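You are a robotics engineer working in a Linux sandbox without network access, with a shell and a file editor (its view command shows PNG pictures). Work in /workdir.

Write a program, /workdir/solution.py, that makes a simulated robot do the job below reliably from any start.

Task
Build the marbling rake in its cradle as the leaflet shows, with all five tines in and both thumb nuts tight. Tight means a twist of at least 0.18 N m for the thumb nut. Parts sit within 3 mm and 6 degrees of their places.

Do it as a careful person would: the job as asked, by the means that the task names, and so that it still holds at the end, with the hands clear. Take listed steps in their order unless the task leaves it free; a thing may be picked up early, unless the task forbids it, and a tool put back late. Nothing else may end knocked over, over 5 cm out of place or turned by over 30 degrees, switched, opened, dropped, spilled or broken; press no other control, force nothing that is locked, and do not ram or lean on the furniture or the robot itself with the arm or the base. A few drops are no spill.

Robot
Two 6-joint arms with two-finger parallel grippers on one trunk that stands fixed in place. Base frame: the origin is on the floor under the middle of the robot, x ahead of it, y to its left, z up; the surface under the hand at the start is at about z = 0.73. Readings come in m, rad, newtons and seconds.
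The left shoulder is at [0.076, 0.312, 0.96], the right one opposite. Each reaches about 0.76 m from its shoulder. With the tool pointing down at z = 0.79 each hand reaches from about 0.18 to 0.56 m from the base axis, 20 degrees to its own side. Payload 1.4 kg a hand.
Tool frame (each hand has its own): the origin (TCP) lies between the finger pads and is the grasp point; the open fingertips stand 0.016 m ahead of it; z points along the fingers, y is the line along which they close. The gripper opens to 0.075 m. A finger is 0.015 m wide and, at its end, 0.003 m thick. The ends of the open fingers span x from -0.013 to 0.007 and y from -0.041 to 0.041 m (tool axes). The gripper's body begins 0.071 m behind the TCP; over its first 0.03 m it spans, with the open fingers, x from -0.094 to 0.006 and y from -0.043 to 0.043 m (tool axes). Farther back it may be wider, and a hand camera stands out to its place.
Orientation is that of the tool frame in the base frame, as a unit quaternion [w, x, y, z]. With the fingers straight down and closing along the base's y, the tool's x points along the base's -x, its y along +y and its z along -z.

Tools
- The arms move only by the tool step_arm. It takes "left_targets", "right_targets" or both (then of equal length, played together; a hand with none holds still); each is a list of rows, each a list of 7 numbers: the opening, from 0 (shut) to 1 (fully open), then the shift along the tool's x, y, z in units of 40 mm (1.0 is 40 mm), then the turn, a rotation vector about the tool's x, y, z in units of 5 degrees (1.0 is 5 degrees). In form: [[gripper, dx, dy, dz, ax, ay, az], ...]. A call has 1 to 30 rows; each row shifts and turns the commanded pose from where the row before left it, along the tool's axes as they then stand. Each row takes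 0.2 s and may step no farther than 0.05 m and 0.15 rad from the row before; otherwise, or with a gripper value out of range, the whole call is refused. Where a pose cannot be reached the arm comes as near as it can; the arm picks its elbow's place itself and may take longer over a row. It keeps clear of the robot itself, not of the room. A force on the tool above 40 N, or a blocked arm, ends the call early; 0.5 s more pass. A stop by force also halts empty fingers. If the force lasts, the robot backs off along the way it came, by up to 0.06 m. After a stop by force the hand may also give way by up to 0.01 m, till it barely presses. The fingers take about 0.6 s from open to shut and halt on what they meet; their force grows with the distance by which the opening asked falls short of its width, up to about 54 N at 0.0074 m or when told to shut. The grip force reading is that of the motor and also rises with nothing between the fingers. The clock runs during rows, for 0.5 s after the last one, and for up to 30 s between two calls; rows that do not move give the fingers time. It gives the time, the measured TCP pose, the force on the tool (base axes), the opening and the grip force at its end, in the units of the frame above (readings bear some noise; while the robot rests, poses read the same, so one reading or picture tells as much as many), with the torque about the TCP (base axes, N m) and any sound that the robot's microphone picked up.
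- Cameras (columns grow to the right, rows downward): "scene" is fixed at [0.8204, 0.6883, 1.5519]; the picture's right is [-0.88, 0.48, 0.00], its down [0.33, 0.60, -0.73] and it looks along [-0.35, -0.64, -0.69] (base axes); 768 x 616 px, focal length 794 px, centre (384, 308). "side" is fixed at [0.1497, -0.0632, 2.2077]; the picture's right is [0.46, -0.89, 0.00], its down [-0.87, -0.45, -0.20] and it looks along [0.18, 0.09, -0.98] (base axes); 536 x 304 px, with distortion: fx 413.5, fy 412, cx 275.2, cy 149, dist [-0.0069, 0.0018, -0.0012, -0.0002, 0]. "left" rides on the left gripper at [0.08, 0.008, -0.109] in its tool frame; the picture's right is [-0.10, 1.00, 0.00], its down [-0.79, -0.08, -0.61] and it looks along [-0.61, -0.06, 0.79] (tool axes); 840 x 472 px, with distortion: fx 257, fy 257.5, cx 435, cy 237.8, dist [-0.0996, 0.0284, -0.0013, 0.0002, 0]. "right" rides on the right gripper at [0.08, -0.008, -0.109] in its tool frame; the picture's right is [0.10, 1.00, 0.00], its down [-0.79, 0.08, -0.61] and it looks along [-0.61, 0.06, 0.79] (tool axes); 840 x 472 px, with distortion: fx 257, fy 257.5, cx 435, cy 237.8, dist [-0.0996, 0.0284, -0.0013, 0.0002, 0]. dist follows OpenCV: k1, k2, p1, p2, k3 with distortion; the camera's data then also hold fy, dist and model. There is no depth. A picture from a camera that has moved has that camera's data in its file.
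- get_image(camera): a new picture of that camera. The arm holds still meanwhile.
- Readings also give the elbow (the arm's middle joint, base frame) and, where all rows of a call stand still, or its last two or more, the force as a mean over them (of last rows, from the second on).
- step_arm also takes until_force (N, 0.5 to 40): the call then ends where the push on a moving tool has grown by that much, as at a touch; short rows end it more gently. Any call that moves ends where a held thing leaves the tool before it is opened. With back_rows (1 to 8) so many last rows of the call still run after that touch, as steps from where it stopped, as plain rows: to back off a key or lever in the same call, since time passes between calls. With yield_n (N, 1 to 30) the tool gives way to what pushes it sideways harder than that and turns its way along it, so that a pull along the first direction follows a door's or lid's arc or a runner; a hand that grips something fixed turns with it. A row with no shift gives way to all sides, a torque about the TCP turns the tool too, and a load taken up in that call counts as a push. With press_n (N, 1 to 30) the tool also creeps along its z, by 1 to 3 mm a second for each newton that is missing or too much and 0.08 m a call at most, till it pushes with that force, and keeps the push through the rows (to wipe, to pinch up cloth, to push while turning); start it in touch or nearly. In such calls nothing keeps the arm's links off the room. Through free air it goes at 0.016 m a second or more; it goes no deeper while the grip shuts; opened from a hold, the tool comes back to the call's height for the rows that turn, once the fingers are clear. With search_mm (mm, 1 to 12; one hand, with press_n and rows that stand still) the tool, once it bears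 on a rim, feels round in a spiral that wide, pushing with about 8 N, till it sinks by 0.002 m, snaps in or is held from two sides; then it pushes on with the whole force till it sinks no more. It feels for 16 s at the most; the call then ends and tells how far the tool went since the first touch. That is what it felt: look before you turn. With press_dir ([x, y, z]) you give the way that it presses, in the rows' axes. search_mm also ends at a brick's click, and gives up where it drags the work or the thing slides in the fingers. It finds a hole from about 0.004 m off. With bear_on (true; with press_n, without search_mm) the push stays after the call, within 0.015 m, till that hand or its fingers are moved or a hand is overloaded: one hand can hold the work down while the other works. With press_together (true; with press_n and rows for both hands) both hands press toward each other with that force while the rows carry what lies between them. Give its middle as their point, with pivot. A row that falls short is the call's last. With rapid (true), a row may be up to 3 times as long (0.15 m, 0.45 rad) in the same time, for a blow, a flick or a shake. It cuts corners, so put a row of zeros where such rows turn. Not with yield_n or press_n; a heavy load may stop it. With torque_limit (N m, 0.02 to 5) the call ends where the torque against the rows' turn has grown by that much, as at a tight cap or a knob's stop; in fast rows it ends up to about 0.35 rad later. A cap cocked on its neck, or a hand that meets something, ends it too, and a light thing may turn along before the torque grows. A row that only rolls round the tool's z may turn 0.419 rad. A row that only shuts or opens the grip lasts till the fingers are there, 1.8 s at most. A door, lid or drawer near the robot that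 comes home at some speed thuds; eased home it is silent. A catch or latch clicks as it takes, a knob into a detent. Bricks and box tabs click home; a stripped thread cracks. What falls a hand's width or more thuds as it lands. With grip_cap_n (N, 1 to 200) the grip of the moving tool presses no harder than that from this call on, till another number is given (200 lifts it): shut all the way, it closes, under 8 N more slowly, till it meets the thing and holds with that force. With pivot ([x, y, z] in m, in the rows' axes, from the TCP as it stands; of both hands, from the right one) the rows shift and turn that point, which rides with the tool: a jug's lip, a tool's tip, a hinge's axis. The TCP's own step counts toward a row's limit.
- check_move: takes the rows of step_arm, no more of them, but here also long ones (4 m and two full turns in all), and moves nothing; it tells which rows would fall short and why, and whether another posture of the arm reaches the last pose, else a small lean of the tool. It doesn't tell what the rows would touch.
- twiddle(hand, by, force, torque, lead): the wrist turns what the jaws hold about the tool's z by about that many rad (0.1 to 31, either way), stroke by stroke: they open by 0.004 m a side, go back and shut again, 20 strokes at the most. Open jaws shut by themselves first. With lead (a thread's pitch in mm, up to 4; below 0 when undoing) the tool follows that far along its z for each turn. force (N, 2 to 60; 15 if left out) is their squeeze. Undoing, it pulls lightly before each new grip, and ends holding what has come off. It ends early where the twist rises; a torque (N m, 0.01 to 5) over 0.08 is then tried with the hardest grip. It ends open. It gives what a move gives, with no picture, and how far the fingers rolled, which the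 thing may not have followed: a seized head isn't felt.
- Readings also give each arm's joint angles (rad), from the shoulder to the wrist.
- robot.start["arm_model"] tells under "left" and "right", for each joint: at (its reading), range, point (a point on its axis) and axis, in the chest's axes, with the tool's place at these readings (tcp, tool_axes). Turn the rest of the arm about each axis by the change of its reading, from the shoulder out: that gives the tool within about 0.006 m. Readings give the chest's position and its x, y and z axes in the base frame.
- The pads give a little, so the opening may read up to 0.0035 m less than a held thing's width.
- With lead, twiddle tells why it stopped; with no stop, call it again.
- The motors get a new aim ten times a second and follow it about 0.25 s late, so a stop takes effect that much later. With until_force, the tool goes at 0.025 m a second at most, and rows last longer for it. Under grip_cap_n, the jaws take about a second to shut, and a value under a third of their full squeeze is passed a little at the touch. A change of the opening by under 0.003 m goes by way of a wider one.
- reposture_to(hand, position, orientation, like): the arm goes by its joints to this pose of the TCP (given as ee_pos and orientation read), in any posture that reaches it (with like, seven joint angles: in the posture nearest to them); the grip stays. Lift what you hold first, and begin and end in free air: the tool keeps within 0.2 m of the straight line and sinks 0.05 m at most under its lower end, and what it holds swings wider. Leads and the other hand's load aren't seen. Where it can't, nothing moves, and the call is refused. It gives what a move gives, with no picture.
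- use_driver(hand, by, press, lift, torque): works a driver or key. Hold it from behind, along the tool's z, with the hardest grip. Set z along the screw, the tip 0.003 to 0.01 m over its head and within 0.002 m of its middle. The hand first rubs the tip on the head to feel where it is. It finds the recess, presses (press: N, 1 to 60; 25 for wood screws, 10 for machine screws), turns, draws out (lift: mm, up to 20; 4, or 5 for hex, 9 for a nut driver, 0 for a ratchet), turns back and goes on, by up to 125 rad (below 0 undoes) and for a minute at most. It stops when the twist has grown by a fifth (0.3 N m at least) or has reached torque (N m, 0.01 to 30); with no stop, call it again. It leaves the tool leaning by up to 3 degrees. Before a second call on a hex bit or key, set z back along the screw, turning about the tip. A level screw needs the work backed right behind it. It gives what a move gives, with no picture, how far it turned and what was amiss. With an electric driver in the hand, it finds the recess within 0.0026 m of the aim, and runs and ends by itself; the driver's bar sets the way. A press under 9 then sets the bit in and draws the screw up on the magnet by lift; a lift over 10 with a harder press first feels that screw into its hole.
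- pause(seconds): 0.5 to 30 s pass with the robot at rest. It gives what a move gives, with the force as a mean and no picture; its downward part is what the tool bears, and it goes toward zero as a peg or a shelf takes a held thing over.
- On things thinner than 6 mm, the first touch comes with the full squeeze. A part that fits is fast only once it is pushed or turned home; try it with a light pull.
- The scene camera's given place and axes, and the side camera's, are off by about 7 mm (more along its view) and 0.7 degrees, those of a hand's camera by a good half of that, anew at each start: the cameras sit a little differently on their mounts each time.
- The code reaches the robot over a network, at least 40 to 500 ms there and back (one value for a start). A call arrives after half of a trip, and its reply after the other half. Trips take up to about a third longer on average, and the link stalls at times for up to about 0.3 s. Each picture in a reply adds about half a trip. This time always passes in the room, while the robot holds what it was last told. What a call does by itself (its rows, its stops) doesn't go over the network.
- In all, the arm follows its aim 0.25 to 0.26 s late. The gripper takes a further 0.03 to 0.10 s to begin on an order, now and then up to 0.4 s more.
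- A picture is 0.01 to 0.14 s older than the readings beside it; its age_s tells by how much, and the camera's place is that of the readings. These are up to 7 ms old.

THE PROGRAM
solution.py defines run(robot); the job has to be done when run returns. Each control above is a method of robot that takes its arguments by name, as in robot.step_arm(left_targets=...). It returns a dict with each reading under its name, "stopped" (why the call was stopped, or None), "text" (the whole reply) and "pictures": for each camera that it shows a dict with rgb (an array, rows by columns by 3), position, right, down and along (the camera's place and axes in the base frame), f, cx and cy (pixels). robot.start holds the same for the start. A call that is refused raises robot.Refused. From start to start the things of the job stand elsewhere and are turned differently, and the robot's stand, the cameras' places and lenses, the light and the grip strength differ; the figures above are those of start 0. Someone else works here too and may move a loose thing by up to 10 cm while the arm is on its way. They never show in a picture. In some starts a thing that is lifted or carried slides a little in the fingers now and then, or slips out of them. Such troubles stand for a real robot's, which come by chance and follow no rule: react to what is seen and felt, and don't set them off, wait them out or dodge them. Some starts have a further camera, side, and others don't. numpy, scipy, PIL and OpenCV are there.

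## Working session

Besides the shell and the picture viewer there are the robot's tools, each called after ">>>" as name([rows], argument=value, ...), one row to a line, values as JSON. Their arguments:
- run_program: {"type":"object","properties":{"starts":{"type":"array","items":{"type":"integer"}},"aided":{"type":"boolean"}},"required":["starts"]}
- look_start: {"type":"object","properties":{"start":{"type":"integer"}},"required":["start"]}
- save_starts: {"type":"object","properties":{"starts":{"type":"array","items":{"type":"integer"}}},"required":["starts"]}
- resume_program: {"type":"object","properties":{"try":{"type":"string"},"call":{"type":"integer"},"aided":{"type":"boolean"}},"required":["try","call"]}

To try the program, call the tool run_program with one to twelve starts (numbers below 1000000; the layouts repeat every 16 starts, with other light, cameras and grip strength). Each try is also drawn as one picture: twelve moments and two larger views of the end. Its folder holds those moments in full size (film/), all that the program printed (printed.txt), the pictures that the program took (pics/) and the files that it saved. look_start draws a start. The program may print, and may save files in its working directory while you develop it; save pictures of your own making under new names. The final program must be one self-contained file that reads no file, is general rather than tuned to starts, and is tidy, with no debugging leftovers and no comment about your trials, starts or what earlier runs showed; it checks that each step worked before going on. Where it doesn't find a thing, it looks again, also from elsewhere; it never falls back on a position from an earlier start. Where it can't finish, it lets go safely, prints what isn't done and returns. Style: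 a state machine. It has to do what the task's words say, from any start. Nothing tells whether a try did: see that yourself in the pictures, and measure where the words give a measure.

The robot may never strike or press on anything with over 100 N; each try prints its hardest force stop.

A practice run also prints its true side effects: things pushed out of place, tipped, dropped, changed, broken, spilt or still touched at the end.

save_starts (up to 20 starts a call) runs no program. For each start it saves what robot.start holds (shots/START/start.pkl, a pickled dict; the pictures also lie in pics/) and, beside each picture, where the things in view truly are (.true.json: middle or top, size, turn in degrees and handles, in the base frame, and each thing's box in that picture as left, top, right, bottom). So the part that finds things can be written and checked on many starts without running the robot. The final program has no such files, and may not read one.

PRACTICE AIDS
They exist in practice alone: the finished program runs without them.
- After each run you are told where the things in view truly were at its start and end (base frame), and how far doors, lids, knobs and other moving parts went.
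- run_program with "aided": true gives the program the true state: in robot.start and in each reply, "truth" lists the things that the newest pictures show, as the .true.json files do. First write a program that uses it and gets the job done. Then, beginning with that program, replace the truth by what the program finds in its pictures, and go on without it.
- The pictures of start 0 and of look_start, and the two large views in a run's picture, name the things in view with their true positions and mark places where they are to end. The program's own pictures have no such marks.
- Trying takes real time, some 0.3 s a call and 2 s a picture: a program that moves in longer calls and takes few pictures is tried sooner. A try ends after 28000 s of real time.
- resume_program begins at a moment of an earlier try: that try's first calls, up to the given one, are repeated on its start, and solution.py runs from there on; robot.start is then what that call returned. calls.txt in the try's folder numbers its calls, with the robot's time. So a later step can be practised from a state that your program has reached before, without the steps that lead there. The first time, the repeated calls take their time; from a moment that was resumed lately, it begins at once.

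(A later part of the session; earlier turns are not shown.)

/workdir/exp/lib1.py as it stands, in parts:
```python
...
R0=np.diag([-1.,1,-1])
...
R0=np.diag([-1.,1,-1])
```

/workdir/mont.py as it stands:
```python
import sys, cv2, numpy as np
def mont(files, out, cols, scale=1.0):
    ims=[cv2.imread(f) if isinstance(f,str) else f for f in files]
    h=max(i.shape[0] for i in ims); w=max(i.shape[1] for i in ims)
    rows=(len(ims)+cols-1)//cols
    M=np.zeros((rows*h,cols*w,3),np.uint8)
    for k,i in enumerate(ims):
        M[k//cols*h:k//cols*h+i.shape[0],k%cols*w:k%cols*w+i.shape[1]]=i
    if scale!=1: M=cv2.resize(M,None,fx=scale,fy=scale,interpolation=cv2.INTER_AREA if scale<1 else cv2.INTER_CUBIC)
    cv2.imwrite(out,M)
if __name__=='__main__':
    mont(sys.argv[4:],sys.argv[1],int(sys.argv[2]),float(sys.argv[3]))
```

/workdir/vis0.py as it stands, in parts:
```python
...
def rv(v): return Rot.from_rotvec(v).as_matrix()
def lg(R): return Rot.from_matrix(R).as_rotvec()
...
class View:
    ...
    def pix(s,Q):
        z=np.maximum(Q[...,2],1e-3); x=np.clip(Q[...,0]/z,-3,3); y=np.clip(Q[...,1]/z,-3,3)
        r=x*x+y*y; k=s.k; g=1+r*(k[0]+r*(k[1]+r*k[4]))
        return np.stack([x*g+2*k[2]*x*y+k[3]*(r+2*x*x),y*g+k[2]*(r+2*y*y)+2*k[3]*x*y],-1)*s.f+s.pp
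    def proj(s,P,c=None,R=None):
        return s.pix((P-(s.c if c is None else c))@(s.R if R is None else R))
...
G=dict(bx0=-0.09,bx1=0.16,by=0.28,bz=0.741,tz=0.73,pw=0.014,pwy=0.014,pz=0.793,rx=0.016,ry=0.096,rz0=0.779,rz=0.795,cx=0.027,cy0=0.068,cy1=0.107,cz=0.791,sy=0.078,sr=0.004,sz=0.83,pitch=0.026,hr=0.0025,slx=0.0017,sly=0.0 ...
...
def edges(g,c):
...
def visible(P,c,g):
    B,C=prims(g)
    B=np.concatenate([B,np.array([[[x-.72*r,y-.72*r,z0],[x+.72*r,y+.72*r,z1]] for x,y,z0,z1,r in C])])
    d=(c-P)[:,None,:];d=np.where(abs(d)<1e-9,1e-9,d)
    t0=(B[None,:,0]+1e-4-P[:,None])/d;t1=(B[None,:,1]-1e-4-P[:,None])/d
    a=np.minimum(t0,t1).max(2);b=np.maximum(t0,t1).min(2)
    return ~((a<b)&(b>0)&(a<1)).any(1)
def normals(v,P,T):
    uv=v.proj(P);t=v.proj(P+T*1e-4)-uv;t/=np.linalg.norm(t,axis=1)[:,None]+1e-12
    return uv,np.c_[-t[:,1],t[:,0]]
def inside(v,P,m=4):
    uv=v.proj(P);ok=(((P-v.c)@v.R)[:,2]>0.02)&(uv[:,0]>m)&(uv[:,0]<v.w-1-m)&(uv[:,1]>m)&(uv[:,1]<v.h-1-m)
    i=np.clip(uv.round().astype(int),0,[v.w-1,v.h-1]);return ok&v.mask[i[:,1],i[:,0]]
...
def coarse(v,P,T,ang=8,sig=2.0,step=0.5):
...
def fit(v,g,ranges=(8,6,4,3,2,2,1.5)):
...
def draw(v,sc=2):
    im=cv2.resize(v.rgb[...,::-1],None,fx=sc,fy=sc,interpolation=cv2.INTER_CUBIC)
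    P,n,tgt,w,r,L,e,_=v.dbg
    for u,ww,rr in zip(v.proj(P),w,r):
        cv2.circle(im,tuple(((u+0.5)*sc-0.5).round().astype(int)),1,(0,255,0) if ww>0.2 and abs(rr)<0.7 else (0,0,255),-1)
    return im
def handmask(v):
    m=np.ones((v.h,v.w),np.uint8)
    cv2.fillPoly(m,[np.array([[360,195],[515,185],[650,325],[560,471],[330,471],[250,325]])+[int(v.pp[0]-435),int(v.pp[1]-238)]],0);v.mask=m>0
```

>>> run_program(starts=[1,3,7,9], aided=true)

```text
start 1: the program ran to its end; ended at 81 s after 54 calls; force stops 0; side effects: none; picture: runs/004_start1/film.png
truly, at the start (base frame, m): round tine middle [0.47, 0.22, 0.775], turned -90.0 degrees; round tine middle [0.47, 0.165, 0.775], turned -90.0 degrees; round tine middle [0.47, -0.22, 0.775], turned -90.0 degrees; flat tine middle [0.53, 0.195, 0.775], turned -90.0 degrees; flat tine middle [0.47, -0.165, 0.775], turned -90.0 degrees; handle bar middle [0.582, 0.034, 0.765], turned 75.0 degrees; thumb nut middle [0.405, 0.202, 0.743], turned 62.0 degrees; thumb nut middle [0.653, -0.055, 0.749], turned -38.0 degrees; purple poured coaster middle [0.515, 0.545, 0.734], turned -86.0 degrees; orange poured coaster middle [0.525, -0.54, 0.734], turned -93.0 degrees
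truly, at the end (base frame, m): round tine middle [0.47, 0.22, 0.775], turned -90.0 degrees; round tine middle [0.47, 0.165, 0.775], turned -90.0 degrees; round tine middle [0.47, -0.22, 0.775], turned -90.0 degrees; flat tine middle [0.53, 0.195, 0.775], turned -90.0 degrees; flat tine middle [0.47, -0.165, 0.775], turned -90.0 degrees; handle bar middle [0.582, 0.034, 0.765], turned 75.0 degrees; thumb nut middle [0.405, 0.202, 0.743], turned 62.0 degrees; thumb nut middle [0.653, -0.055, 0.749], turned -38.0 degrees; purple poured coaster middle [0.515, 0.545, 0.734], turned -86.0 degrees; orange poured coaster middle [0.525, -0.54, 0.734], turned -93.0 degrees
.017] F [-6.1, -2.2, -0.3] [0.02, -0.08, -0.07] 0.075 None [] real 1.1
pic p3 ['stopped', 'text', 'taken', 'truth', 'pictures'] real 1.4
p4 right t 53.3 cmd [ 0.505 -0.08   0.89 ] err mm [-2.6 -2.6 -7.4] deg [-0.57  0.81 -0.68] q [0.386, 0.6, 0.0, 1.484, 0.567, 1.22, -0.56] F [6.7, 2.1, -0.9] [-0.05, 0.03, -0.1] 0.0154 None [] real 1.5
pic p4 ['stopped', 'text', 'taken', 'truth', 'pictures'] real 2.3
p5 right t 56.6 cmd [ 0.505 -0.08   0.89 ] err mm [ 0.3 -1.6  3. ] deg [ 0.59 -0.21  0.45] q [0.531, 0.592, 0.0, 1.459, 0.592, 1.943, 0.604] F [-3.4, -3.8, -0.4] [0.04, -0.02, 0.06] 0.0374 None [] real 1.9
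pic p5 ['stopped', 'text', 'taken', 'truth', 'pictures'] real 1.4
p6 right t 58.4 cmd [ 0.505 -0.02   0.88 ] err mm [2.  0.1 9.7] deg [ 0.89 -0.45 -0.4 ] q [0.648, 0.628, 0.0, 1.473, 0.407, 1.984, 0.524] F [-1.1, -0.2, 1.3] [0.03, 0.03, -0.01] 0.075 None [] real 0.9
pic p6 ['stopped', 'text', 'taken', 'truth', 'pictures'] real 1.7
p7 right t 61.1 cmd [0.445 0.    0.9  ] err mm [ 0.2 -2.3  2.4] deg [-0.   -0.32 -0.71] q [0.668, 0.627, 0.0, 1.323, 0.754, 1.641, 0.141] F [-4.6, -3.7, -1.8] [0.02, -0.06, -0.08] 0.0146 None [] real 1.6
pic p7 ['stopped', 'text', 'taken', 'truth', 'pictures'] real 1.5
p8 right t 63.7 cmd [ 0.345 -0.15   0.85 ] err mm [-1.5  3.2 -1.9] deg [-0.52  0.61 -0.3 ] q [0.51, 0.323, 0.0, 1.974, 0.688, 1.529, -0.267] F [2.8, 1.6, -0.4] [-0.05, -0.01, -0.04] 0.0376 None [] real 1.5
pic p8 ['stopped', 'text', 'taken', 'truth', 'pictures'] real 1.9
p9 right t 67.6 cmd [ 0.345 -0.15   0.85 ] err mm [ 0.4  3.4 -2.3] deg [0.32 0.21 0.68] q [0.449, 0.314, 0.0, 1.984, 0.784, 1.728, 1.216] F [2.4, 2.4, -0.7] [0.03, 0.0, 0.06] 0.0746 None [] real 2.0
pic p9 ['stopped', 'text', 'taken', 'truth', 'pictures'] real 1.3
p10 right t 72.7 cmd [ 0.375 -0.2    0.86 ] err mm [-1.4  1.1 -0.1] deg [-0.33 -0.29 -0.12] q [0.183, 0.227, 0.0, 2.072, 0.686, 1.075, -1.258] F [-6.5, 1.3, 0.5] [-0.08, -0.08, -0.05] 0.0144 None [] real 3.2
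pic p10 ['stopped', 'text', 'taken', 'truth', 'pictures'] real 1.9
p11 right t 76.5 cmd [0.345 0.    0.86 ] err mm [-0.9  0.4  1.7] deg [ 0.21 -0.13  0.53] q [0.897, 0.419, 0.0, 1.817, 0.552, 1.969, 0.817] F [-1.1, -4.5, 0.4] [0.03, 0.03, 0.08] 0.0376 None [] real 2.5
pic p11 ['stopped', 'text', 'taken', 'truth', 'pictures'] real 1.5
home right t 80.4 cmd [ 0.3  -0.42  1.  ] err mm [-2.1 -0.4  0.5] deg [ 0.   -0.46 -0.11] q [-0.405, 0.127, 0.0, 1.607, 1.401, 1.569, -0.403] F [-5.1, 4.1, -3.4] [0.0, -0.05, -0.05] 0.0376 None [] real 2.5

start 3: the program ran to its end; ended at 81 s after 54 calls; force stops 0; side effects: none; picture: runs/004_start3/film.png
truly, at the start (base frame, m): round tine middle [0.52, 0.22, 0.775], turned -90.0 degrees; round tine middle [0.52, 0.165, 0.775], turned -90.0 degrees; round tine middle [0.52, -0.22, 0.775], turned -90.0 degrees; flat tine middle [0.58, 0.195, 0.775], turned -90.0 degrees; flat tine middle [0.52, -0.165, 0.775], turned -90.0 degrees; handle bar middle [0.583, 0.299, 0.761], turned -12.0 degrees; thumb nut middle [0.607, 0.074, 0.749], turned 97.0 degrees; thumb nut middle [0.479, 0.021, 0.749], turned -142.0 degrees; rake head middle [0.555, 0.0, 0.804], turned -90.0 degrees; purple poured coaster middle [0.565, 0.545, 0.734], turned -86.0 degrees; rake parts board middle [0.59, 0.0, 0.761], turned -90.0 degrees
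truly, at the end (base frame, m): round tine middle [0.52, 0.22, 0.775], turned -90.0 degrees; round tine middle [0.52, 0.165, 0.775], turned -90.0 degrees; round tine middle [0.52, -0.22, 0.775], turned -90.0 degrees; flat tine middle [0.58, 0.195, 0.775], turned -90.0 degrees; flat tine middle [0.52, -0.165, 0.775], turned -90.0 degrees; handle bar middle [0.583, 0.299, 0.761], turned -12.0 degrees; thumb nut middle [0.607, 0.074, 0.749], turned 97.0 degrees; thumb nut middle [0.479, 0.021, 0.749], turned -142.0 degrees; purple poured coaster middle [0.565, 0.545, 0.734], turned -86.0 degrees; orange poured coaster middle [0.575, -0.54, 0.734], turned -93.0 degrees
31] F [-5.6, -1.1, -1.0] [0.02, -0.03, -0.09] 0.0748 None [] real 1.2
pic p3 ['stopped', 'text', 'taken', 'truth', 'pictures'] real 1.5
p4 right t 54.2 cmd [ 0.555 -0.08   0.89 ] err mm [-0.2 -2.3 -9.6] deg [-0.55  0.99 -0.69] q [0.346, 0.819, 0.0, 1.117, 0.731, 1.201, -0.595] F [-2.7, -2.0, -2.7] [-0.01, -0.03, -0.04] 0.0146 None [] real 1.5
pic p4 ['stopped', 'text', 'taken', 'truth', 'pictures'] real 2.3
p5 right t 57.5 cmd [ 0.555 -0.08   0.89 ] err mm [ 0.3 -0.9  2.5] deg [ 0.34 -0.19  0.49] q [0.482, 0.778, 0.0, 1.15, 0.7, 1.922, 0.557] F [-6.0, -4.3, -1.4] [0.05, 0.0, 0.1] 0.0376 None [] real 2.0
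pic p5 ['stopped', 'text', 'taken', 'truth', 'pictures'] real 1.4
p6 right t 59.3 cmd [ 0.555 -0.02   0.88 ] err mm [ 1.3  1.2 10.3] deg [ 0.99 -0.31 -0.35] q [0.59, 0.794, 0.0, 1.19, 0.504, 1.946, 0.475] F [-1.1, -0.8, 2.2] [0.05, 0.11, 0.02] 0.0746 None [] real 1.2
pic p6 ['stopped', 'text', 'taken', 'truth', 'pictures'] real 1.9
p7 right t 61.7 cmd [0.495 0.    0.9  ] err mm [ 1.  -1.3  4.7] deg [ 0.55 -0.66 -0.61] q [0.606, 0.81, 0.0, 1.009, 0.873, 1.607, 0.084] F [-6.8, -5.4, -0.9] [0.04, -0.08, -0.05] 0.0154 None [] real 1.7
pic p7 ['stopped', 'text', 'taken', 'truth', 'pictures'] real 1.5
p8 right t 64.2 cmd [ 0.395 -0.15   0.85 ] err mm [-0.5  1.8 -4.8] deg [-0.4   0.91 -0.28] q [0.44, 0.485, 0.0, 1.752, 0.756, 1.513, -0.337] F [0.9, 2.1, -0.8] [-0.04, 0.01, -0.1] 0.0374 None [] real 1.4
pic p8 ['stopped', 'text', 'taken', 'truth', 'pictures'] real 1.8
p9 right t 68.2 cmd [ 0.395 -0.15   0.85 ] err mm [-1.7  2.4 -4.6] deg [-0.05  0.86  0.87] q [0.391, 0.475, 0.0, 1.763, 0.848, 1.726, 1.157] F [4.6, 1.9, -1.5] [0.07, -0.08, 0.05] 0.075 None [] real 2.6
pic p9 ['stopped', 'text', 'taken', 'truth', 'pictures'] real 1.5
p10 right t 73.3 cmd [ 0.425 -0.2    0.86 ] err mm [-1.1  0.7 -0.5] deg [-0.4  -0.21 -0.1 ] q [0.157, 0.403, 0.0, 1.831, 0.768, 1.072, -1.29] F [-5.6, 1.2, -0.1] [-0.1, -0.09, -0.08] 0.0144 None [] real 3.5
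pic p10 ['stopped', 'text', 'taken', 'truth', 'pictures'] real 2.0
p11 right t 77.1 cmd [0.395 0.    0.86 ] err mm [-1.2 -1.4  1.8] deg [ 0.35 -0.02  0.45] q [0.799, 0.524, 0.0, 1.663, 0.565, 1.93, 0.723] F [-2.6, -5.3, 0.1] [0.07, -0.02, 0.06] 0.0376 None [] real 2.6
pic p11 ['stopped', 'text', 'taken', 'truth', 'pictures'] real 1.4
home right t 81.2 cmd [ 0.3  -0.42  1.  ] err mm [0.7 3.8 0.3] deg [ 0.   -0.57  0.  ] q [-0.391, 0.127, 0.0, 1.607, 1.398, 1.567, -0.389] F [-4.6, 4.2, -4.1] [0.01, -0.06, -0.09] 0.0376 None [] real 2.7

start 7: the program ran to its end; ended at 80 s after 54 calls; force stops 0; side effects: none; picture: runs/004_start7/film.png
truly, at the start (base frame, m): round tine middle [0.47, 0.12, 0.775], turned -90.0 degrees; round tine middle [0.47, 0.065, 0.775], turned -90.0 degrees; round tine middle [0.47, -0.32, 0.775], turned -90.0 degrees; flat tine middle [0.53, 0.095, 0.775], turned -90.0 degrees; flat tine middle [0.47, -0.265, 0.775], turned -90.0 degrees; handle bar middle [0.626, -0.085, 0.765], turned -56.0 degrees; thumb nut middle [0.606, 0.168, 0.749], turned -171.0 degrees; thumb nut middle [0.402, -0.023, 0.742], turned 98.0 degrees; rake head middle [0.505, -0.1, 0.804], turned -90.0 degrees; purple poured coaster middle [0.515, 0.445, 0.734], turned -86.0 degrees; rake parts board middle [0.54, -0.1, 0.761], turned -90.0 degrees
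truly, at the end (base frame, m): round tine middle [0.47, 0.12, 0.775], turned -90.0 degrees; round tine middle [0.47, 0.065, 0.775], turned -90.0 degrees; round tine middle [0.47, -0.32, 0.775], turned -90.0 degrees; flat tine middle [0.53, 0.095, 0.775], turned -90.0 degrees; flat tine middle [0.47, -0.265, 0.775], turned -90.0 degrees; handle bar middle [0.626, -0.085, 0.765], turned -56.0 degrees; thumb nut middle [0.606, 0.168, 0.749], turned -171.0 degrees; thumb nut middle [0.402, -0.023, 0.742], turned 98.0 degrees; purple poured coaster middle [0.515, 0.445, 0.734], turned -86.0 degrees; yellow poured coaster middle [0.675, 0.435, 0.734], turned -97.0 degrees; orange poured coaster middle [0.525, -0.64, 0.734], turned -93.0 degrees; rake head middle [0.505, -0.1, 0.804], turned -90.0 degrees; green poured coaster middle [0.835, 0.45, 0.734], turned -88.0 degrees
 F [-9.6, -2.1, 0.5] [0.0, -0.04, -0.08] 0.0747 None [] real 1.1
pic p3 ['stopped', 'text', 'taken', 'truth', 'pictures'] real 1.6
p4 right t 53.1 cmd [ 0.505 -0.18   0.89 ] err mm [-2.3 -2.4 -9.2] deg [-0.25  1.33 -0.92] q [0.161, 0.525, 0.0, 1.595, 0.62, 1.119, -0.771] F [4.1, 0.4, -0.3] [-0.09, 0.03, -0.13] 0.0156 None [] real 1.5
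pic p4 ['stopped', 'text', 'taken', 'truth', 'pictures'] real 2.1
p5 right t 56.5 cmd [ 0.505 -0.18   0.89 ] err mm [ 0.8 -0.1  3.6] deg [ 0.34 -0.55  0.38] q [0.321, 0.426, 0.0, 1.723, 0.429, 1.841, 0.412] F [-2.9, -2.3, -0.2] [0.06, -0.03, 0.07] 0.0375 None [] real 2.2
pic p5 ['stopped', 'text', 'taken', 'truth', 'pictures'] real 1.4
p6 right t 58.3 cmd [ 0.505 -0.12   0.88 ] err mm [0.1 1.8 5.6] deg [ 0.91 -0.45 -0.14] q [0.457, 0.433, 0.0, 1.806, 0.213, 1.866, 0.361] F [0.8, -0.2, 1.4] [0.03, 0.08, 0.0] 0.075 None [] real 1.1
pic p6 ['stopped', 'text', 'taken', 'truth', 'pictures'] real 1.8
p7 right t 60.6 cmd [ 0.445 -0.1    0.9  ] err mm [-1.2 -2.3 -6.1] deg [-0.33  0.46 -0.75] q [0.473, 0.428, 0.0, 1.662, 0.625, 1.557, -0.033] F [-5.8, -1.9, -1.7] [0.01, -0.08, -0.12] 0.015 None [] real 1.3
pic p7 ['stopped', 'text', 'taken', 'truth', 'pictures'] real 1.6
p8 right t 63.2 cmd [ 0.345 -0.25   0.85 ] err mm [ 0.4  3.7 -5.3] deg [-0.19  0.36 -0.04] q [0.215, 0.215, 0.0, 2.131, 0.656, 1.478, -0.565] F [4.3, 2.4, -0.5] [-0.04, -0.02, -0.03] 0.0372 None [] real 1.3
pic p8 ['stopped', 'text', 'taken', 'truth', 'pictures'] real 1.4
p9 right t 67.2 cmd [ 0.345 -0.25   0.85 ] err mm [ 0.2  1.5 -2.7] deg [0.06 0.18 0.62] q [0.138, 0.202, 0.0, 2.133, 0.702, 1.707, 0.906] F [4.4, 0.5, -0.4] [0.05, 0.03, 0.09] 0.075 None [] real 2.5
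pic p9 ['stopped', 'text', 'taken', 'truth', 'pictures'] real 1.4
p10 right t 72.3 cmd [ 0.375 -0.3    0.86 ] err mm [-1.1  1.4 -0.9] deg [-0.55  0.02  0.3 ] q [-0.134, 0.272, 0.0, 2.012, 0.888, 1.058, -1.632] F [-3.8, 2.3, -1.2] [-0.06, 0.0, -0.07] 0.0153 None [] real 3.5
pic p10 ['stopped', 'text', 'taken', 'truth', 'pictures'] real 1.9
p11 right t 76.1 cmd [ 0.345 -0.1    0.86 ] err mm [-1.4 -2.3 -0.5] deg [ 0.1  -0.02  0.5 ] q [0.689, 0.159, 0.0, 2.185, 0.375, 1.89, 0.613] F [-2.9, -4.9, -1.3] [0.01, -0.07, 0.07] 0.0372 None [] real 2.3
pic p11 ['stopped', 'text', 'taken', 'truth', 'pictures'] real 1.4
home right t 79.5 cmd [ 0.3  -0.42  1.  ] err mm [-0.6  1.2 -0.1] deg [ 0.34 -0.23  0.  ] q [-0.4, 0.134, 0.0, 1.602, 1.403, 1.566, -0.4] F [-3.5, 2.8, -3.0] [0.01, -0.06, -0.06] 0.0372 None [] real 2.0

start 9: the program ran to its end; ended at 77 s after 54 calls; force stops 0; side effects: none; picture: runs/004_start9/film.png
truly, at the start (base frame, m): round tine middle [0.52, 0.22, 0.775], turned -90.0 degrees; round tine middle [0.52, 0.165, 0.775], turned -90.0 degrees; round tine middle [0.52, -0.22, 0.775], turned -90.0 degrees; flat tine middle [0.58, 0.195, 0.775], turned -90.0 degrees; flat tine middle [0.52, -0.165, 0.775], turned -90.0 degrees; handle bar middle [0.663, -0.057, 0.765], turned -107.0 degrees; thumb nut middle [0.441, 0.051, 0.738], turned 68.0 degrees; thumb nut middle [0.474, -0.055, 0.749], turned -130.0 degrees; rake head middle [0.555, 0.0, 0.804], turned -90.0 degrees; purple poured coaster middle [0.565, 0.545, 0.734], turned -86.0 degrees; rake parts board middle [0.59, 0.0, 0.761], turned -90.0 degrees
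truly, at the end (base frame, m): round tine middle [0.52, 0.22, 0.775], turned -90.0 degrees; round tine middle [0.52, 0.165, 0.775], turned -90.0 degrees; round tine middle [0.52, -0.22, 0.775], turned -90.0 degrees; flat tine middle [0.58, 0.195, 0.775], turned -90.0 degrees; flat tine middle [0.52, -0.165, 0.775], turned -90.0 degrees; handle bar middle [0.663, -0.057, 0.765], turned -107.0 degrees; thumb nut middle [0.441, 0.051, 0.738], turned 68.0 degrees; thumb nut middle [0.474, -0.055, 0.749], turned -130.0 degrees; purple poured coaster middle [0.565, 0.545, 0.734], turned -86.0 degrees; orange poured coaster middle [0.575, -0.54, 0.734], turned -93.0 degrees
-0.04] F [-8.3, -3.2, -1.0] [0.01, -0.03, -0.06] 0.075 None [] real 1.0
pic p3 ['stopped', 'text', 'taken', 'truth', 'pictures'] real 1.5
p4 right t 50.5 cmd [ 0.555 -0.08   0.89 ] err mm [-0.5 -2.  -8.9] deg [-0.51  0.85 -0.55] q [0.346, 0.813, 0.0, 1.127, 0.723, 1.199, -0.597] F [5.8, 2.3, -0.9] [-0.06, -0.01, -0.06] 0.0153 None [] real 1.4
pic p4 ['stopped', 'text', 'taken', 'truth', 'pictures'] real 2.1
p5 right t 53.7 cmd [ 0.555 -0.08   0.89 ] err mm [-0.9 -1.2  2.5] deg [0.39 0.06 0.38] q [0.482, 0.777, 0.0, 1.152, 0.702, 1.92, 0.559] F [-5.7, -3.3, -1.7] [0.03, 0.01, 0.08] 0.0374 None [] real 2.3
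pic p5 ['stopped', 'text', 'taken', 'truth', 'pictures'] real 1.5
p6 right t 55.2 cmd [ 0.555 -0.02   0.88 ] err mm [0.9 0.6 7.6] deg [ 0.85 -0.2  -0.29] q [0.588, 0.796, 0.0, 1.194, 0.501, 1.946, 0.473] F [0.5, 0.1, 1.5] [0.05, 0.1, 0.02] 0.075 None [] real 0.9
pic p6 ['stopped', 'text', 'taken', 'truth', 'pictures'] real 1.4
p7 right t 57.5 cmd [0.495 0.    0.9  ] err mm [ 1.6 -1.   3.2] deg [ 0.12 -0.77 -0.71] q [0.607, 0.819, 0.0, 1.0, 0.876, 1.616, 0.086] F [-6.7, -5.3, -0.8] [-0.01, -0.07, -0.02] 0.0147 None [] real 1.7
pic p7 ['stopped', 'text', 'taken', 'truth', 'pictures'] real 1.8
p8 right t 59.8 cmd [ 0.395 -0.15   0.85 ] err mm [ 0.1 -1.5 -0.6] deg [-0.88  0.58 -0.33] q [0.435, 0.475, 0.0, 1.749, 0.77, 1.522, -0.342] F [4.2, 3.0, -1.0] [-0.08, 0.01, -0.07] 0.0378 None [] real 1.3
pic p8 ['stopped', 'text', 'taken', 'truth', 'pictures'] real 1.6
p9 right t 64.0 cmd [ 0.395 -0.15   0.85 ] err mm [ 1.   3.1 -3.4] deg [0.2  0.26 0.88] q [0.389, 0.471, 0.0, 1.763, 0.84, 1.726, 1.154] F [3.3, 1.3, -1.6] [0.07, -0.05, 0.02] 0.0748 None [] real 2.4
pic p9 ['stopped', 'text', 'taken', 'truth', 'pictures'] real 1.7
p10 right t 69.0 cmd [ 0.425 -0.2    0.86 ] err mm [-0.9  0.4  0.5] deg [-0.59 -0.34 -0.21] q [0.157, 0.4, 0.0, 1.833, 0.764, 1.075, -1.288] F [-4.1, -0.2, 0.0] [-0.07, -0.01, -0.09] 0.0147 None [] real 3.8
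pic p10 ['stopped', 'text', 'taken', 'truth', 'pictures'] real 1.6
p11 right t 72.6 cmd [0.395 0.    0.86 ] err mm [-1.  -0.5  1.7] deg [ 0.38 -0.16  0.34] q [0.801, 0.524, 0.0, 1.665, 0.562, 1.934, 0.724] F [-3.2, -5.9, -1.3] [0.03, -0.02, 0.06] 0.0376 None [] real 3.0
pic p11 ['stopped', 'text', 'taken', 'truth', 'pictures'] real 1.4
home right t 76.6 cmd [ 0.3  -0.42  1.  ] err mm [-1.1  3.3 -0.3] deg [-0.11 -0.57 -0.34] q [-0.394, 0.122, 0.0, 1.616, 1.393, 1.567, -0.389] F [-4.9, 2.2, -3.7] [-0.01, -0.05, -0.06] 0.0376 None [] real 2.8
```

```bash
ls /workdir/runs
```

```text
002_start2
003_start0
004_start1
004_start3
004_start7
004_start9
```

```bash
cd /workdir; cat > an3.py <<'E'
import vis0
from vis0 import *
import time,sys
np.set_printoptions(suppress=True,linewidth=200,precision=2)
G.update(pw=0.013,pwy=0.013,sr=0.003)
V=[]
for st in (1,3,7,9):
    log=pickle.load(open(f'runs/004_start{st}/log.pkl','rb'));o=log[0]['o']
    for e in log:
        if e['kind']!='pic': continue
        v=View(e['pic']);v.c-=o;v.c0-=o;handmask(v);v.st=st;v.side=e['side'];v.tag=e['tag'];v.last=e['last'];v.o=o
        P,T,L=edges(G,v.c);ok=visible(P,v.c,G)
        s=coarse(v,P[ok],T[ok],step=1.0,sig=3)
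        f=fit(v,G);print(st,v.side,v.tag,'%.2f'%s,np.array(f),(v.c-v.c0)*1000,np.degrees(lg(v.R@v.R0.T)))
        del v.img
        V.append(v)
pickle.dump(V,open('views.pkl','wb'))
E
python3 an3.py > an3.txt; awk 'NR<=26 || NR%5==0' an3.txt
cat > an4.py <<'E'
import vis0
from vis0 import *
np.set_printoptions(suppress=True,linewidth=200,precision=2)
V=pickle.load(open('views.pkl','rb'))
G.update(pw=0.013,pwy=0.013,sr=0.003)
V=[v for v in V if v.tag!='a']
for v in V: v.img=cv2.GaussianBlur(np.sqrt(v.rgb.astype(np.float32)/255),(0,0),0.6)
keys=[k for k in G if k not in ('p2','bz','px')]
for it in range(4):
    H=np.zeros((len(keys)+4,)*2);b=np.zeros(len(keys)+4);qs=[]
    for v in V:
        q=fit(v,G,(3,2,1.5,1.5));qs.append(q)
        if q[0]<0.5: continue
        P,n,tgt,w,r,L,_,ok=v.dbg
        P=edges(G,v.c)[0][ok]
        f=lambda P,c=None,R=None:(v.proj(P,c,R)*n).sum(1)-tgt
        r=f(P)
        Jp=np.array([(f(P,v.c+d[:3],v.R@rv(d[3:]))-r)/1e-5 for d in np.eye(6)*1e-5]).T
        Jg=np.array([(f(edges({**G,k:G[k]+1e-5},v.c)[0][ok])-r)/1e-2 for k in keys]).T
        uv=v.proj(P)
        Jg=np.c_[Jg,n,(n*(uv-v.pp)).sum(1)/v.f[0],(n*(uv-v.pp)).sum(1)*(((uv-v.pp)/v.f)**2).sum(1)/100]
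        A=np.linalg.solve(Jp.T@(Jp*w[:,None]),Jp.T@(Jg*w[:,None]));Jr=Jg-Jp@A
        H+=Jr.T@(Jr*w[:,None]);b+=Jr.T@(w*r)
    d=-np.linalg.solve(H+np.eye(len(b))*1e-3,b);print('intr',d[-4:])
    d=-np.linalg.solve(H[:-4,:-4]+np.eye(len(keys))*1e-3,b[:-4])
    for k,x in zip(keys,d): G[k]+=x/1000
    print(np.mean(qs,0),{k:round(G[k]*1000,2) for k in keys})
pickle.dump(G,open('G.pkl','wb'))
E
python3 an4.py | sed 's/np.float64//g'
```

```text
1 left a 0.35 [  0.9    0.22 537.  ] [ 5.86 10.21  2.79] [ 0.5   2.06 -3.64]
1 left p0 0.34 [  0.91   0.26 468.  ] [ 7.38 11.03  1.45] [ 1.59  1.7  -3.67]
1 left p1 0.37 [  0.84   0.27 828.  ] [3.24 8.55 0.29] [ 2.05  2.42 -3.56]
1 left p2 0.36 [  0.85   0.28 602.  ] [ 3.86  7.69 -2.02] [ 3.02  2.12 -2.87]
1 left p3 0.35 [  0.86   0.19 146.  ] [ 6.41 12.36 -2.04] [ 3.45  1.83 -2.18]
1 left p4 0.25 [  0.82   0.25 319.  ] [11.23  5.66 -2.98] [ 2.37  0.87 -2.78]
1 left p5 0.27 [  0.82   0.28 631.  ] [ 2.24 12.24 -2.74] [ 3.78  2.16 -2.94]
1 left p6 0.23 [  0.61   0.35 574.  ] [ 3.62 11.63 -0.94] [ 4.87  2.04 -2.05]
1 left p7 0.26 [  0.82   0.27 605.  ] [ 9.82 11.85 -1.07] [ 3.34  1.01 -3.16]
1 left p8 0.34 [  0.89   0.25 248.  ] [11.41  7.39  2.85] [ 1.89  1.75 -3.74]
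1 left p9 0.39 [  0.88   0.23 327.  ] [-4.18  6.54 -1.88] [ 2.15  2.08 -3.72]
1 left p10 0.34 [  0.89   0.27 376.  ] [12.27 -0.72 -0.55] [ 1.02  1.03 -3.52]
1 left p11 0.30 [  0.91   0.27 553.  ] [ 6.58 14.64 -2.  ] [ 4.27  1.07 -3.09]
1 right a 0.38 [  0.9    0.24 669.  ] [ 7.56 10.7  -1.27] [-2.82  1.47 -4.81]
1 right p0 0.29 [  0.7    0.35 598.  ] [10.36  7.8  -0.98] [-3.56  0.44 -4.2 ]
1 right p1 0.28 [  0.41   0.49 784.  ] [10.27 -2.26  3.37] [ 1.51  2.82 -1.91]
1 right p2 0.20 [  0.4    0.43 401.  ] [5.35 2.29 0.41] [ 3.12  2.91 -3.4 ]
1 right p3 0.27 [  0.33   0.43 209.  ] [ -3.41  17.49 -13.85] [ 4.78  8.15 -1.36]
1 right p4 0.27 [  0.9    0.26 330.  ] [-6.9   9.5  -0.45] [-2.05  4.   -5.17]
1 right p5 0.19 [  0.5   0.4 518. ] [7.54 5.04 4.  ] [ 1.22  0.98 -3.35]
1 right p6 0.18 [  0.36   0.46 534.  ] [ 4.16 -0.36  2.61] [ 3.09  0.75 -2.25]
1 right p7 0.27 [  0.64   0.35 639.  ] [ 2.28  1.96 -1.36] [-0.91  1.69 -4.89]
1 right p8 0.39 [  0.72   0.36 174.  ] [-1.07  4.55  0.07] [-2.72  1.09 -3.4 ]
1 right p9 0.27 [  0.4    0.41 334.  ] [-8.58 12.02  6.23] [ 3.16 -2.82 -0.58]
1 right p10 0.34 [  0.87   0.26 293.  ] [-9.87  3.64  2.89] [-3.34  4.41 -4.13]
1 right p11 0.29 [  0.5    0.41 571.  ] [ 2.63  3.17 -2.56] [-0.09 -1.21 -3.6 ]
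3 left p2 0.39 [  0.77   0.33 562.  ] [-0.84  3.23 -4.07] [-0.12 -0.47 -0.01]
3 left p7 0.33 [  0.77   0.31 643.  ] [ 2.05  5.15 -5.89] [-0.01 -0.51  0.29]
3 right a 0.29 [  0.93   0.21 379.  ] [ 2.91 -6.4   6.27] [-2.24  1.99  3.19]
3 right p4 0.29 [  0.91   0.22 251.  ] [ 7.32 -4.72 -0.63] [-3.62  0.6   1.48]
3 right p9 0.41 [  0.96   0.21 255.  ] [-5.35 -0.1  -2.83] [-3.11  1.43  2.82]
7 left p1 0.40 [  0.78   0.31 825.  ] [-7.49  2.98  3.6 ] [ 1.29 -0.55 -1.32]
7 left p6 0.31 [  0.46   0.4  625.  ] [-6.    3.3  -2.45] [ 2.13 -0.93 -0.04]
7 left p11 0.39 [  0.82   0.32 489.  ] [-4.64  6.24  3.13] [ 1.39 -1.07 -0.82]
7 right p3 0.20 [ 0.82  0.17 91.  ] [ 1.25 -1.94 -0.95] [ 3.91  3.57 -2.88]
7 right p8 0.44 [  0.88   0.24 194.  ] [-1.81  3.18 -2.39] [ 1.94  2.73 -4.8 ]
9 left p0 0.42 [  0.85   0.31 552.  ] [ 1.15 -0.26 -2.16] [-2.39 -0.4   1.39]
9 left p5 0.39 [  0.78   0.3  594.  ] [1.79 1.81 0.15] [-2.31 -0.68  0.09]
9 left p10 0.47 [  0.77   0.32 397.  ] [-5.87 -2.43 -0.13] [-2.18 -0.7   0.87]
9 right p2 0.38 [  0.83   0.26 458.  ] [-3.25  4.47  0.64] [ 0.24 -0.25 -1.28]
9 right p7 0.40 [  0.86   0.27 612.  ] [-3.14  2.87 -1.11] [-0.36 -0.55 -1.6 ]
intr [ 0.16  0.05 -0.07 -0.  ]
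[  0.8    0.29 461.71] {'bx0': (-89.94), 'bx1': (159.5), 'by': (279.69), 'tz': (730.3), 'pw': (12.96), 'pwy': (12.9), 'pz': (792.86), 'rx': (16.07), 'ry': (96.03), 'rz0': (779.12), 'rz': (795.0), 'cx': (26.95), 'cy0': (68.11), 'cy1': (107.46), 'cz': (790.8), 'sy': (78.04), 'sr': (3.04), 'sz': (829.96), 'pitch': (25.99), 'hr': (2.56), 'slx': (1.8), 'sly': (6.26), 'p1': (165.02), 'tr': (6.88), 'tz1': (806.65), 'fx': (5.94), 'fy': (7.81)}
intr [ 0.13 -0.05 -0.11 -0.01]
[  0.84   0.25 461.86] {'bx0': (-89.9), 'bx1': (159.22), 'by': (279.54), 'tz': (730.47), 'pw': (12.95), 'pwy': (12.85), 'pz': (792.8), 'rx': (16.08), 'ry': (96.05), 'rz0': (779.13), 'rz': (794.98), 'cx': (26.92), 'cy0': (68.17), 'cy1': (107.67), 'cz': (790.71), 'sy': (78.04), 'sr': (3.07), 'sz': (829.94), 'pitch': (25.99), 'hr': (2.58), 'slx': (1.82), 'sly': (6.32), 'p1': (165.03), 'tr': (6.83), 'tz1': (806.49), 'fx': (5.91), 'fy': (7.71)}/workdir/vis0.py:86: RuntimeWarning: invalid value encountered in power
  prof=prof**4.4
/workdir/vis0.py:86: RuntimeWarning: invalid value encountered in power
  prof=prof**4.4
/workdir/vis0.py:79: RuntimeWarning: invalid value encountered in cast
  i=np.clip(uv.round().astype(int),0,[v.w-1,v.h-1]);return ok&v.mask[i[:,1],i[:,0]]
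Traceback (most recent call last):
  File "/workdir/an4.py", line 12, in <module>
    q=fit(v,G,(3,2,1.5,1.5));qs.append(q)
  File "/workdir/vis0.py", line 120, in fit
    uv,n=normals(v,P,T);off,st=search(v,uv,n,rng);tgt=(uv*n).sum(1)+off;w0=np.clip(st/0.02,0,1)**2
                               ~~~~~~^^^^^^^^^^^^
  File "/workdir/vis0.py", line 85, in search
    prof=prof+cv2.remap(v.img,q[...,0],q[...,1],cv2.INTER_CUBIC,borderMode=cv2.BORDER_REPLICATE)/3
              ~~~~~~~~~^^^^^^^^^^^^^^^^^^^^^^^^^^^^^^^^^^^^^^^^^^^^^^^^^^^^^^^^^^^^^^^^^^^^^^^^^
cv2.error: OpenCV(4.12.0) /io/opencv/modules/imgproc/src/imgwarp.cpp:1703: error: (-215:Assertion failed) !_map1.empty() in function 'remap'
```

```bash
cd /workdir; cat > an5.py <<'E'
from vis0 import *
from mont import mont
V=pickle.load(open('views.pkl','rb'))
ims=[]
for v in V:
    if v.tag=='a': print(v.st,v.side,v.f,v.pp,v.k)
    if (v.st,v.side,v.tag) in [(1,'right','p1'),(1,'right','p6'),(7,'left','p6')]: ims.append(draw(v)[:520])
mont(ims,'v/a.png',1,0.85)
E
python3 an5.py
```

```text
1 left [257.  257.5] [434.5 237.3] [-0.0996  0.0284 -0.0013  0.0002  0.    ]
1 right [257.  257.5] [434.5 237.3] [-0.0996  0.0284 -0.0013  0.0002  0.    ]
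3 left [257.  257.5] [434.5 237.3] [-0.0996  0.0284 -0.0013  0.0002  0.    ]
3 right [257.  257.5] [434.5 237.3] [-0.0996  0.0284 -0.0013  0.0002  0.    ]
7 left [257.  257.5] [434.5 237.3] [-0.0996  0.0284 -0.0013  0.0002  0.    ]
7 right [257.  257.5] [434.5 237.3] [-0.0996  0.0284 -0.0013  0.0002  0.    ]
9 left [257.  257.5] [434.5 237.3] [-0.0996  0.0284 -0.0013  0.0002  0.    ]
9 right [257.  257.5] [434.5 237.3] [-0.0996  0.0284 -0.0013  0.0002  0.    ]
```

View /workdir/v/a.png

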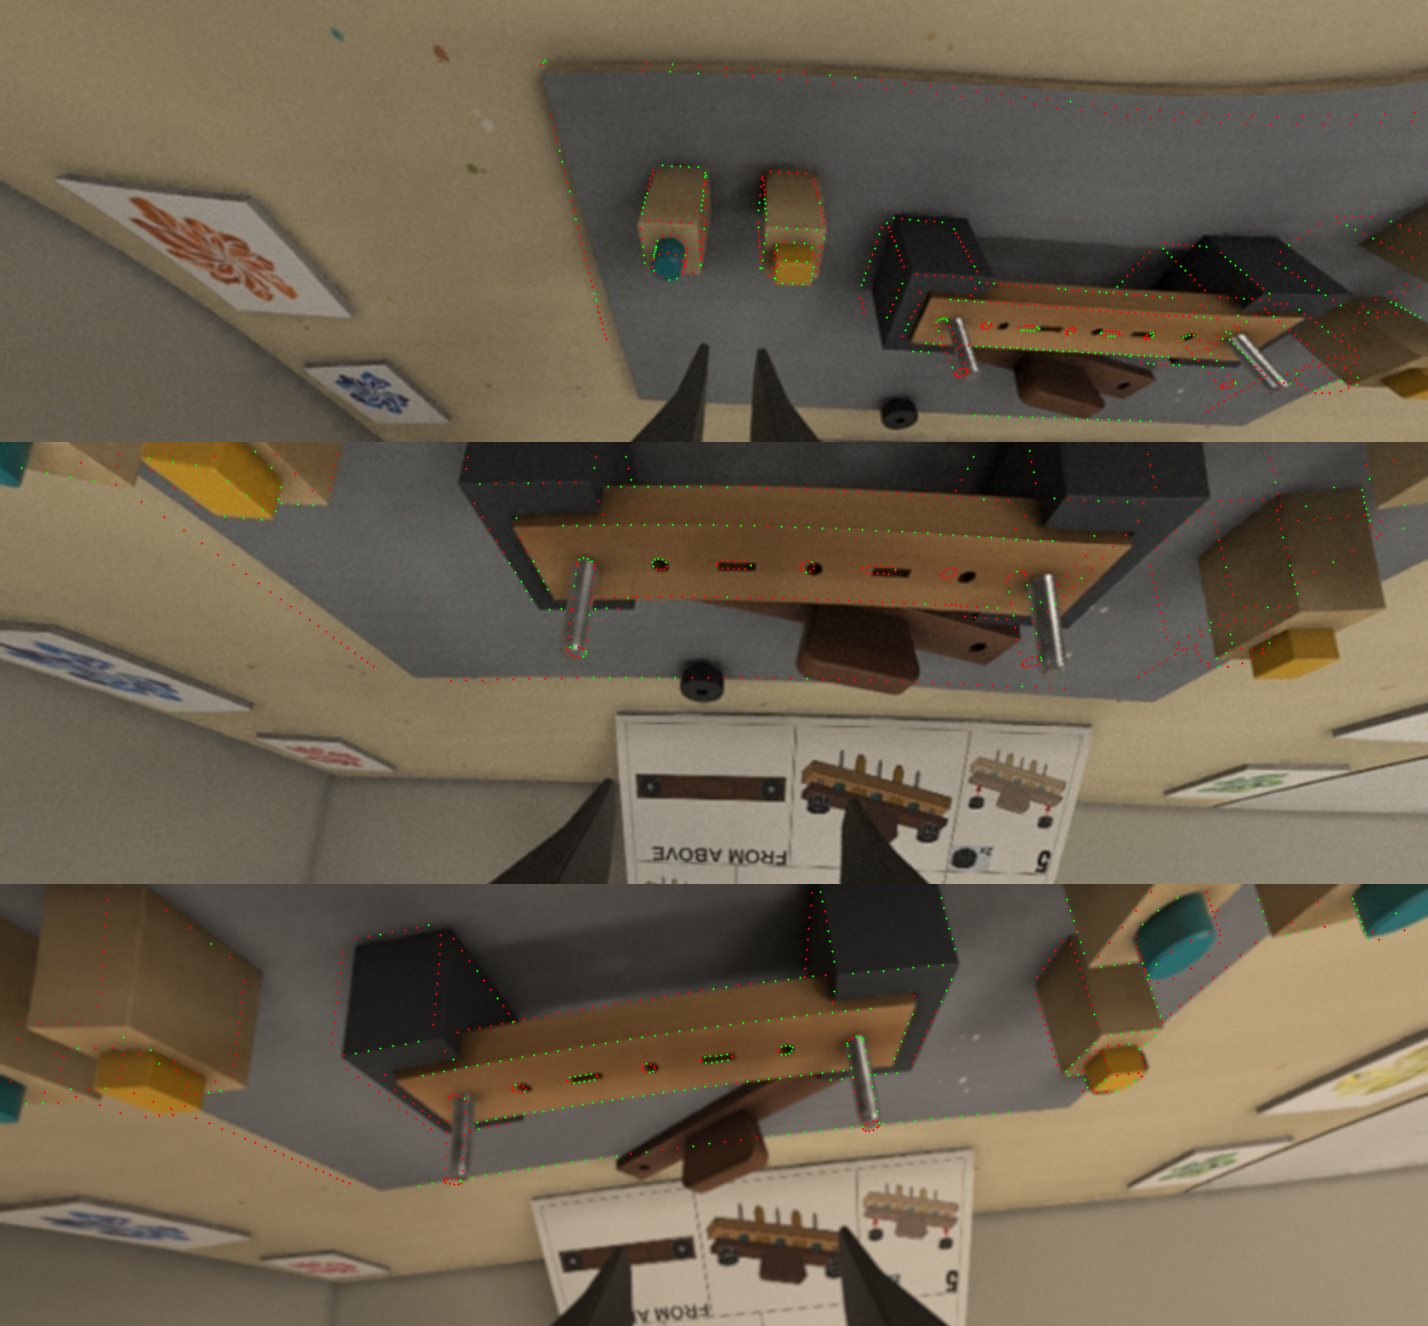

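```bash
cd /workdir; cat >> vis0.py <<'E'
G.update(pw=0.013,pwy=0.013,sr=0.003,cy1=0.1078,cz=0.7909,slx=0.0018,sly=0.0063,hr=0.00255)
def omaps(v):
    g=cv2.GaussianBlur(v.img,(0,0),0.8)
    gx=cv2.Sobel(g,cv2.CV_32F,1,0)/8;gy=cv2.Sobel(g,cv2.CV_32F,0,1)/8
    xx=(gx*gx).sum(2);yy=(gy*gy).sum(2);xy=(gx*gy).sum(2)
    e=xx+yy;e0=max(6*np.median(e),0.008**2)
    return np.dstack([(xx-yy),2*xy])/(e+e0)[...,None]*v.mask[...,None]
def cem(v,g,sp,sa,seed=0,N=1500):
    rs=np.random.RandomState(seed)
    P,T,L=edges(g,v.c);ok=visible(P,v.c,g)&inside(v,P,-30);P=P[ok];T=T[ok]
    k=rs.permutation(len(P))[:200];P=P[k];T=T[k]
    uv,n=normals(v,P,T);o=np.c_[n[:,0]**2-n[:,1]**2,2*n[:,0]*n[:,1]].astype(np.float32)
    M=omaps(v).astype(np.float32);mu=np.zeros(6);S=np.diag([sp]*3+[sa]*3)**2
    for sig in (8,6,6,4,4,3,3,2,2,1.5):
        B=cv2.GaussianBlur(M,(0,0),sig)
        X=rs.multivariate_normal(mu,S,N)
        u=v.pix(((P[None]-v.c-X[:,None,:3])@(rv(X[:,3:])@v.R)).astype(np.float32)).astype(np.float32)
        sc=(cv2.remap(B,u[...,0],u[...,1],cv2.INTER_LINEAR)*o).sum(2).mean(1)
        E=X[np.argsort(-sc)[:N//25]];mu=E.mean(0);S=np.cov(E.T)*1.5+0.02*S
    v.c=v.c+mu[:3];v.R=rv(mu[3:])@v.R
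    return sc.max()
E
sed -i 's/prof=prof\*\*4.4/prof=np.maximum(prof,1e-3)**4.4/' vis0.py
cat > an3.py <<'E'
import vis0
from vis0 import *
import time,sys
np.set_printoptions(suppress=True,linewidth=200,precision=2)
V=pickle.load(open('views.pkl','rb'))
for v in V:
    v.img=cv2.GaussianBlur(np.sqrt(v.rgb.astype(np.float32)/255),(0,0),0.6)
    v.c=v.c0.copy();v.R=v.R0.copy();t=time.time()
    s=cem(v,G,0.008,0.055)
    f=fit(v,G,(4,3,2,2,1.5));v.q=f;print(v.st,v.side,v.tag,'%.2f'%s,np.array(f),(v.c-v.c0)*1000,np.degrees(lg(v.R@v.R0.T)),'%.2f'%(time.time()-t),'BAD' if f[0]<0.72 else '')
    del v.img
pickle.dump(V,open('views.pkl','wb'))
E
python3 an3.py > an3.txt; awk 'NR%8==0 || /BAD/' an3.txt
```

```text
1 left p6 0.54 [  0.84   0.28 571.  ] [ 4.69 13.83 -3.22] [ 4.3   1.71 -2.64] 0.43 
1 right p1 0.51 [  0.85   0.28 701.  ] [ 8.16 13.02 -2.57] [-1.3   1.49 -5.09] 0.43 
1 right p3 0.33 [  0.27   0.43 284.  ] [-21.9  -32.04  42.77] [ 1.22 13.41 -5.72] 0.30 BAD
1 right p9 0.41 [  0.46   0.43 272.  ] [32.97 10.26  7.89] [2.11 5.15 1.44] 0.40 BAD
3 left p3 0.50 [  0.55   0.35 106.  ] [24.07 72.22 -8.1 ] [-5.14  8.83 -0.74] 0.28 BAD
3 left p4 0.57 [  0.82   0.28 411.  ] [ 3.15  3.52 -4.02] [ 0.37 -0.15  0.4 ] 0.42 
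3 right a 0.42 [  0.93   0.22 378.  ] [ 2.55 -5.71  6.42] [-2.29  1.97  3.14] 0.45 
3 right p7 0.53 [  0.92   0.21 536.  ] [ 5.   -7.54  0.78] [-4.15  0.46  1.66] 0.44 
7 left p2 0.60 [  0.83   0.29 610.  ] [-8.19  4.16  2.29] [ 1.6  -0.61 -0.87] 0.43 
7 left p3 0.47 [  0.13   0.48 321.  ] [-29.94   4.21 -14.  ] [-0.22  1.41 -1.63] 0.26 BAD
7 left p10 0.66 [  0.8    0.29 374.  ] [2.22 5.21 6.71] [ 0.93 -1.67 -1.03] 0.42 
7 right p3 0.25 [ 0.42  0.37 79.  ] [ 26.98 -35.56  -6.93] [ 2.18 13.92 -3.55] 0.36 BAD
7 right p5 0.57 [  0.85   0.27 544.  ] [ 7.19 -0.44 -0.12] [ 2.95  2.4  -3.63] 0.47 
9 left p0 0.61 [  0.84   0.3  553.  ] [ 0.97 -0.48 -2.06] [-2.37 -0.42  1.39] 0.42 
9 left p3 0.34 [  0.25   0.31 227.  ] [-52.01   4.17  43.69] [6.59 3.41 7.45] 0.29 BAD
9 left p8 0.70 [  0.79   0.29 254.  ] [-2.98 -2.97 -3.84] [-2.47 -0.38  0.93] 0.65 
9 right p3 0.51 [  0.13   0.53 392.  ] [-11.14 -57.06  -9.51] [19.11  4.89 17.65] 0.40 BAD
9 right p11 0.65 [  0.91   0.26 533.  ] [-1.52  2.28 -1.36] [ 0.19 -0.56 -1.41] 0.54 
```

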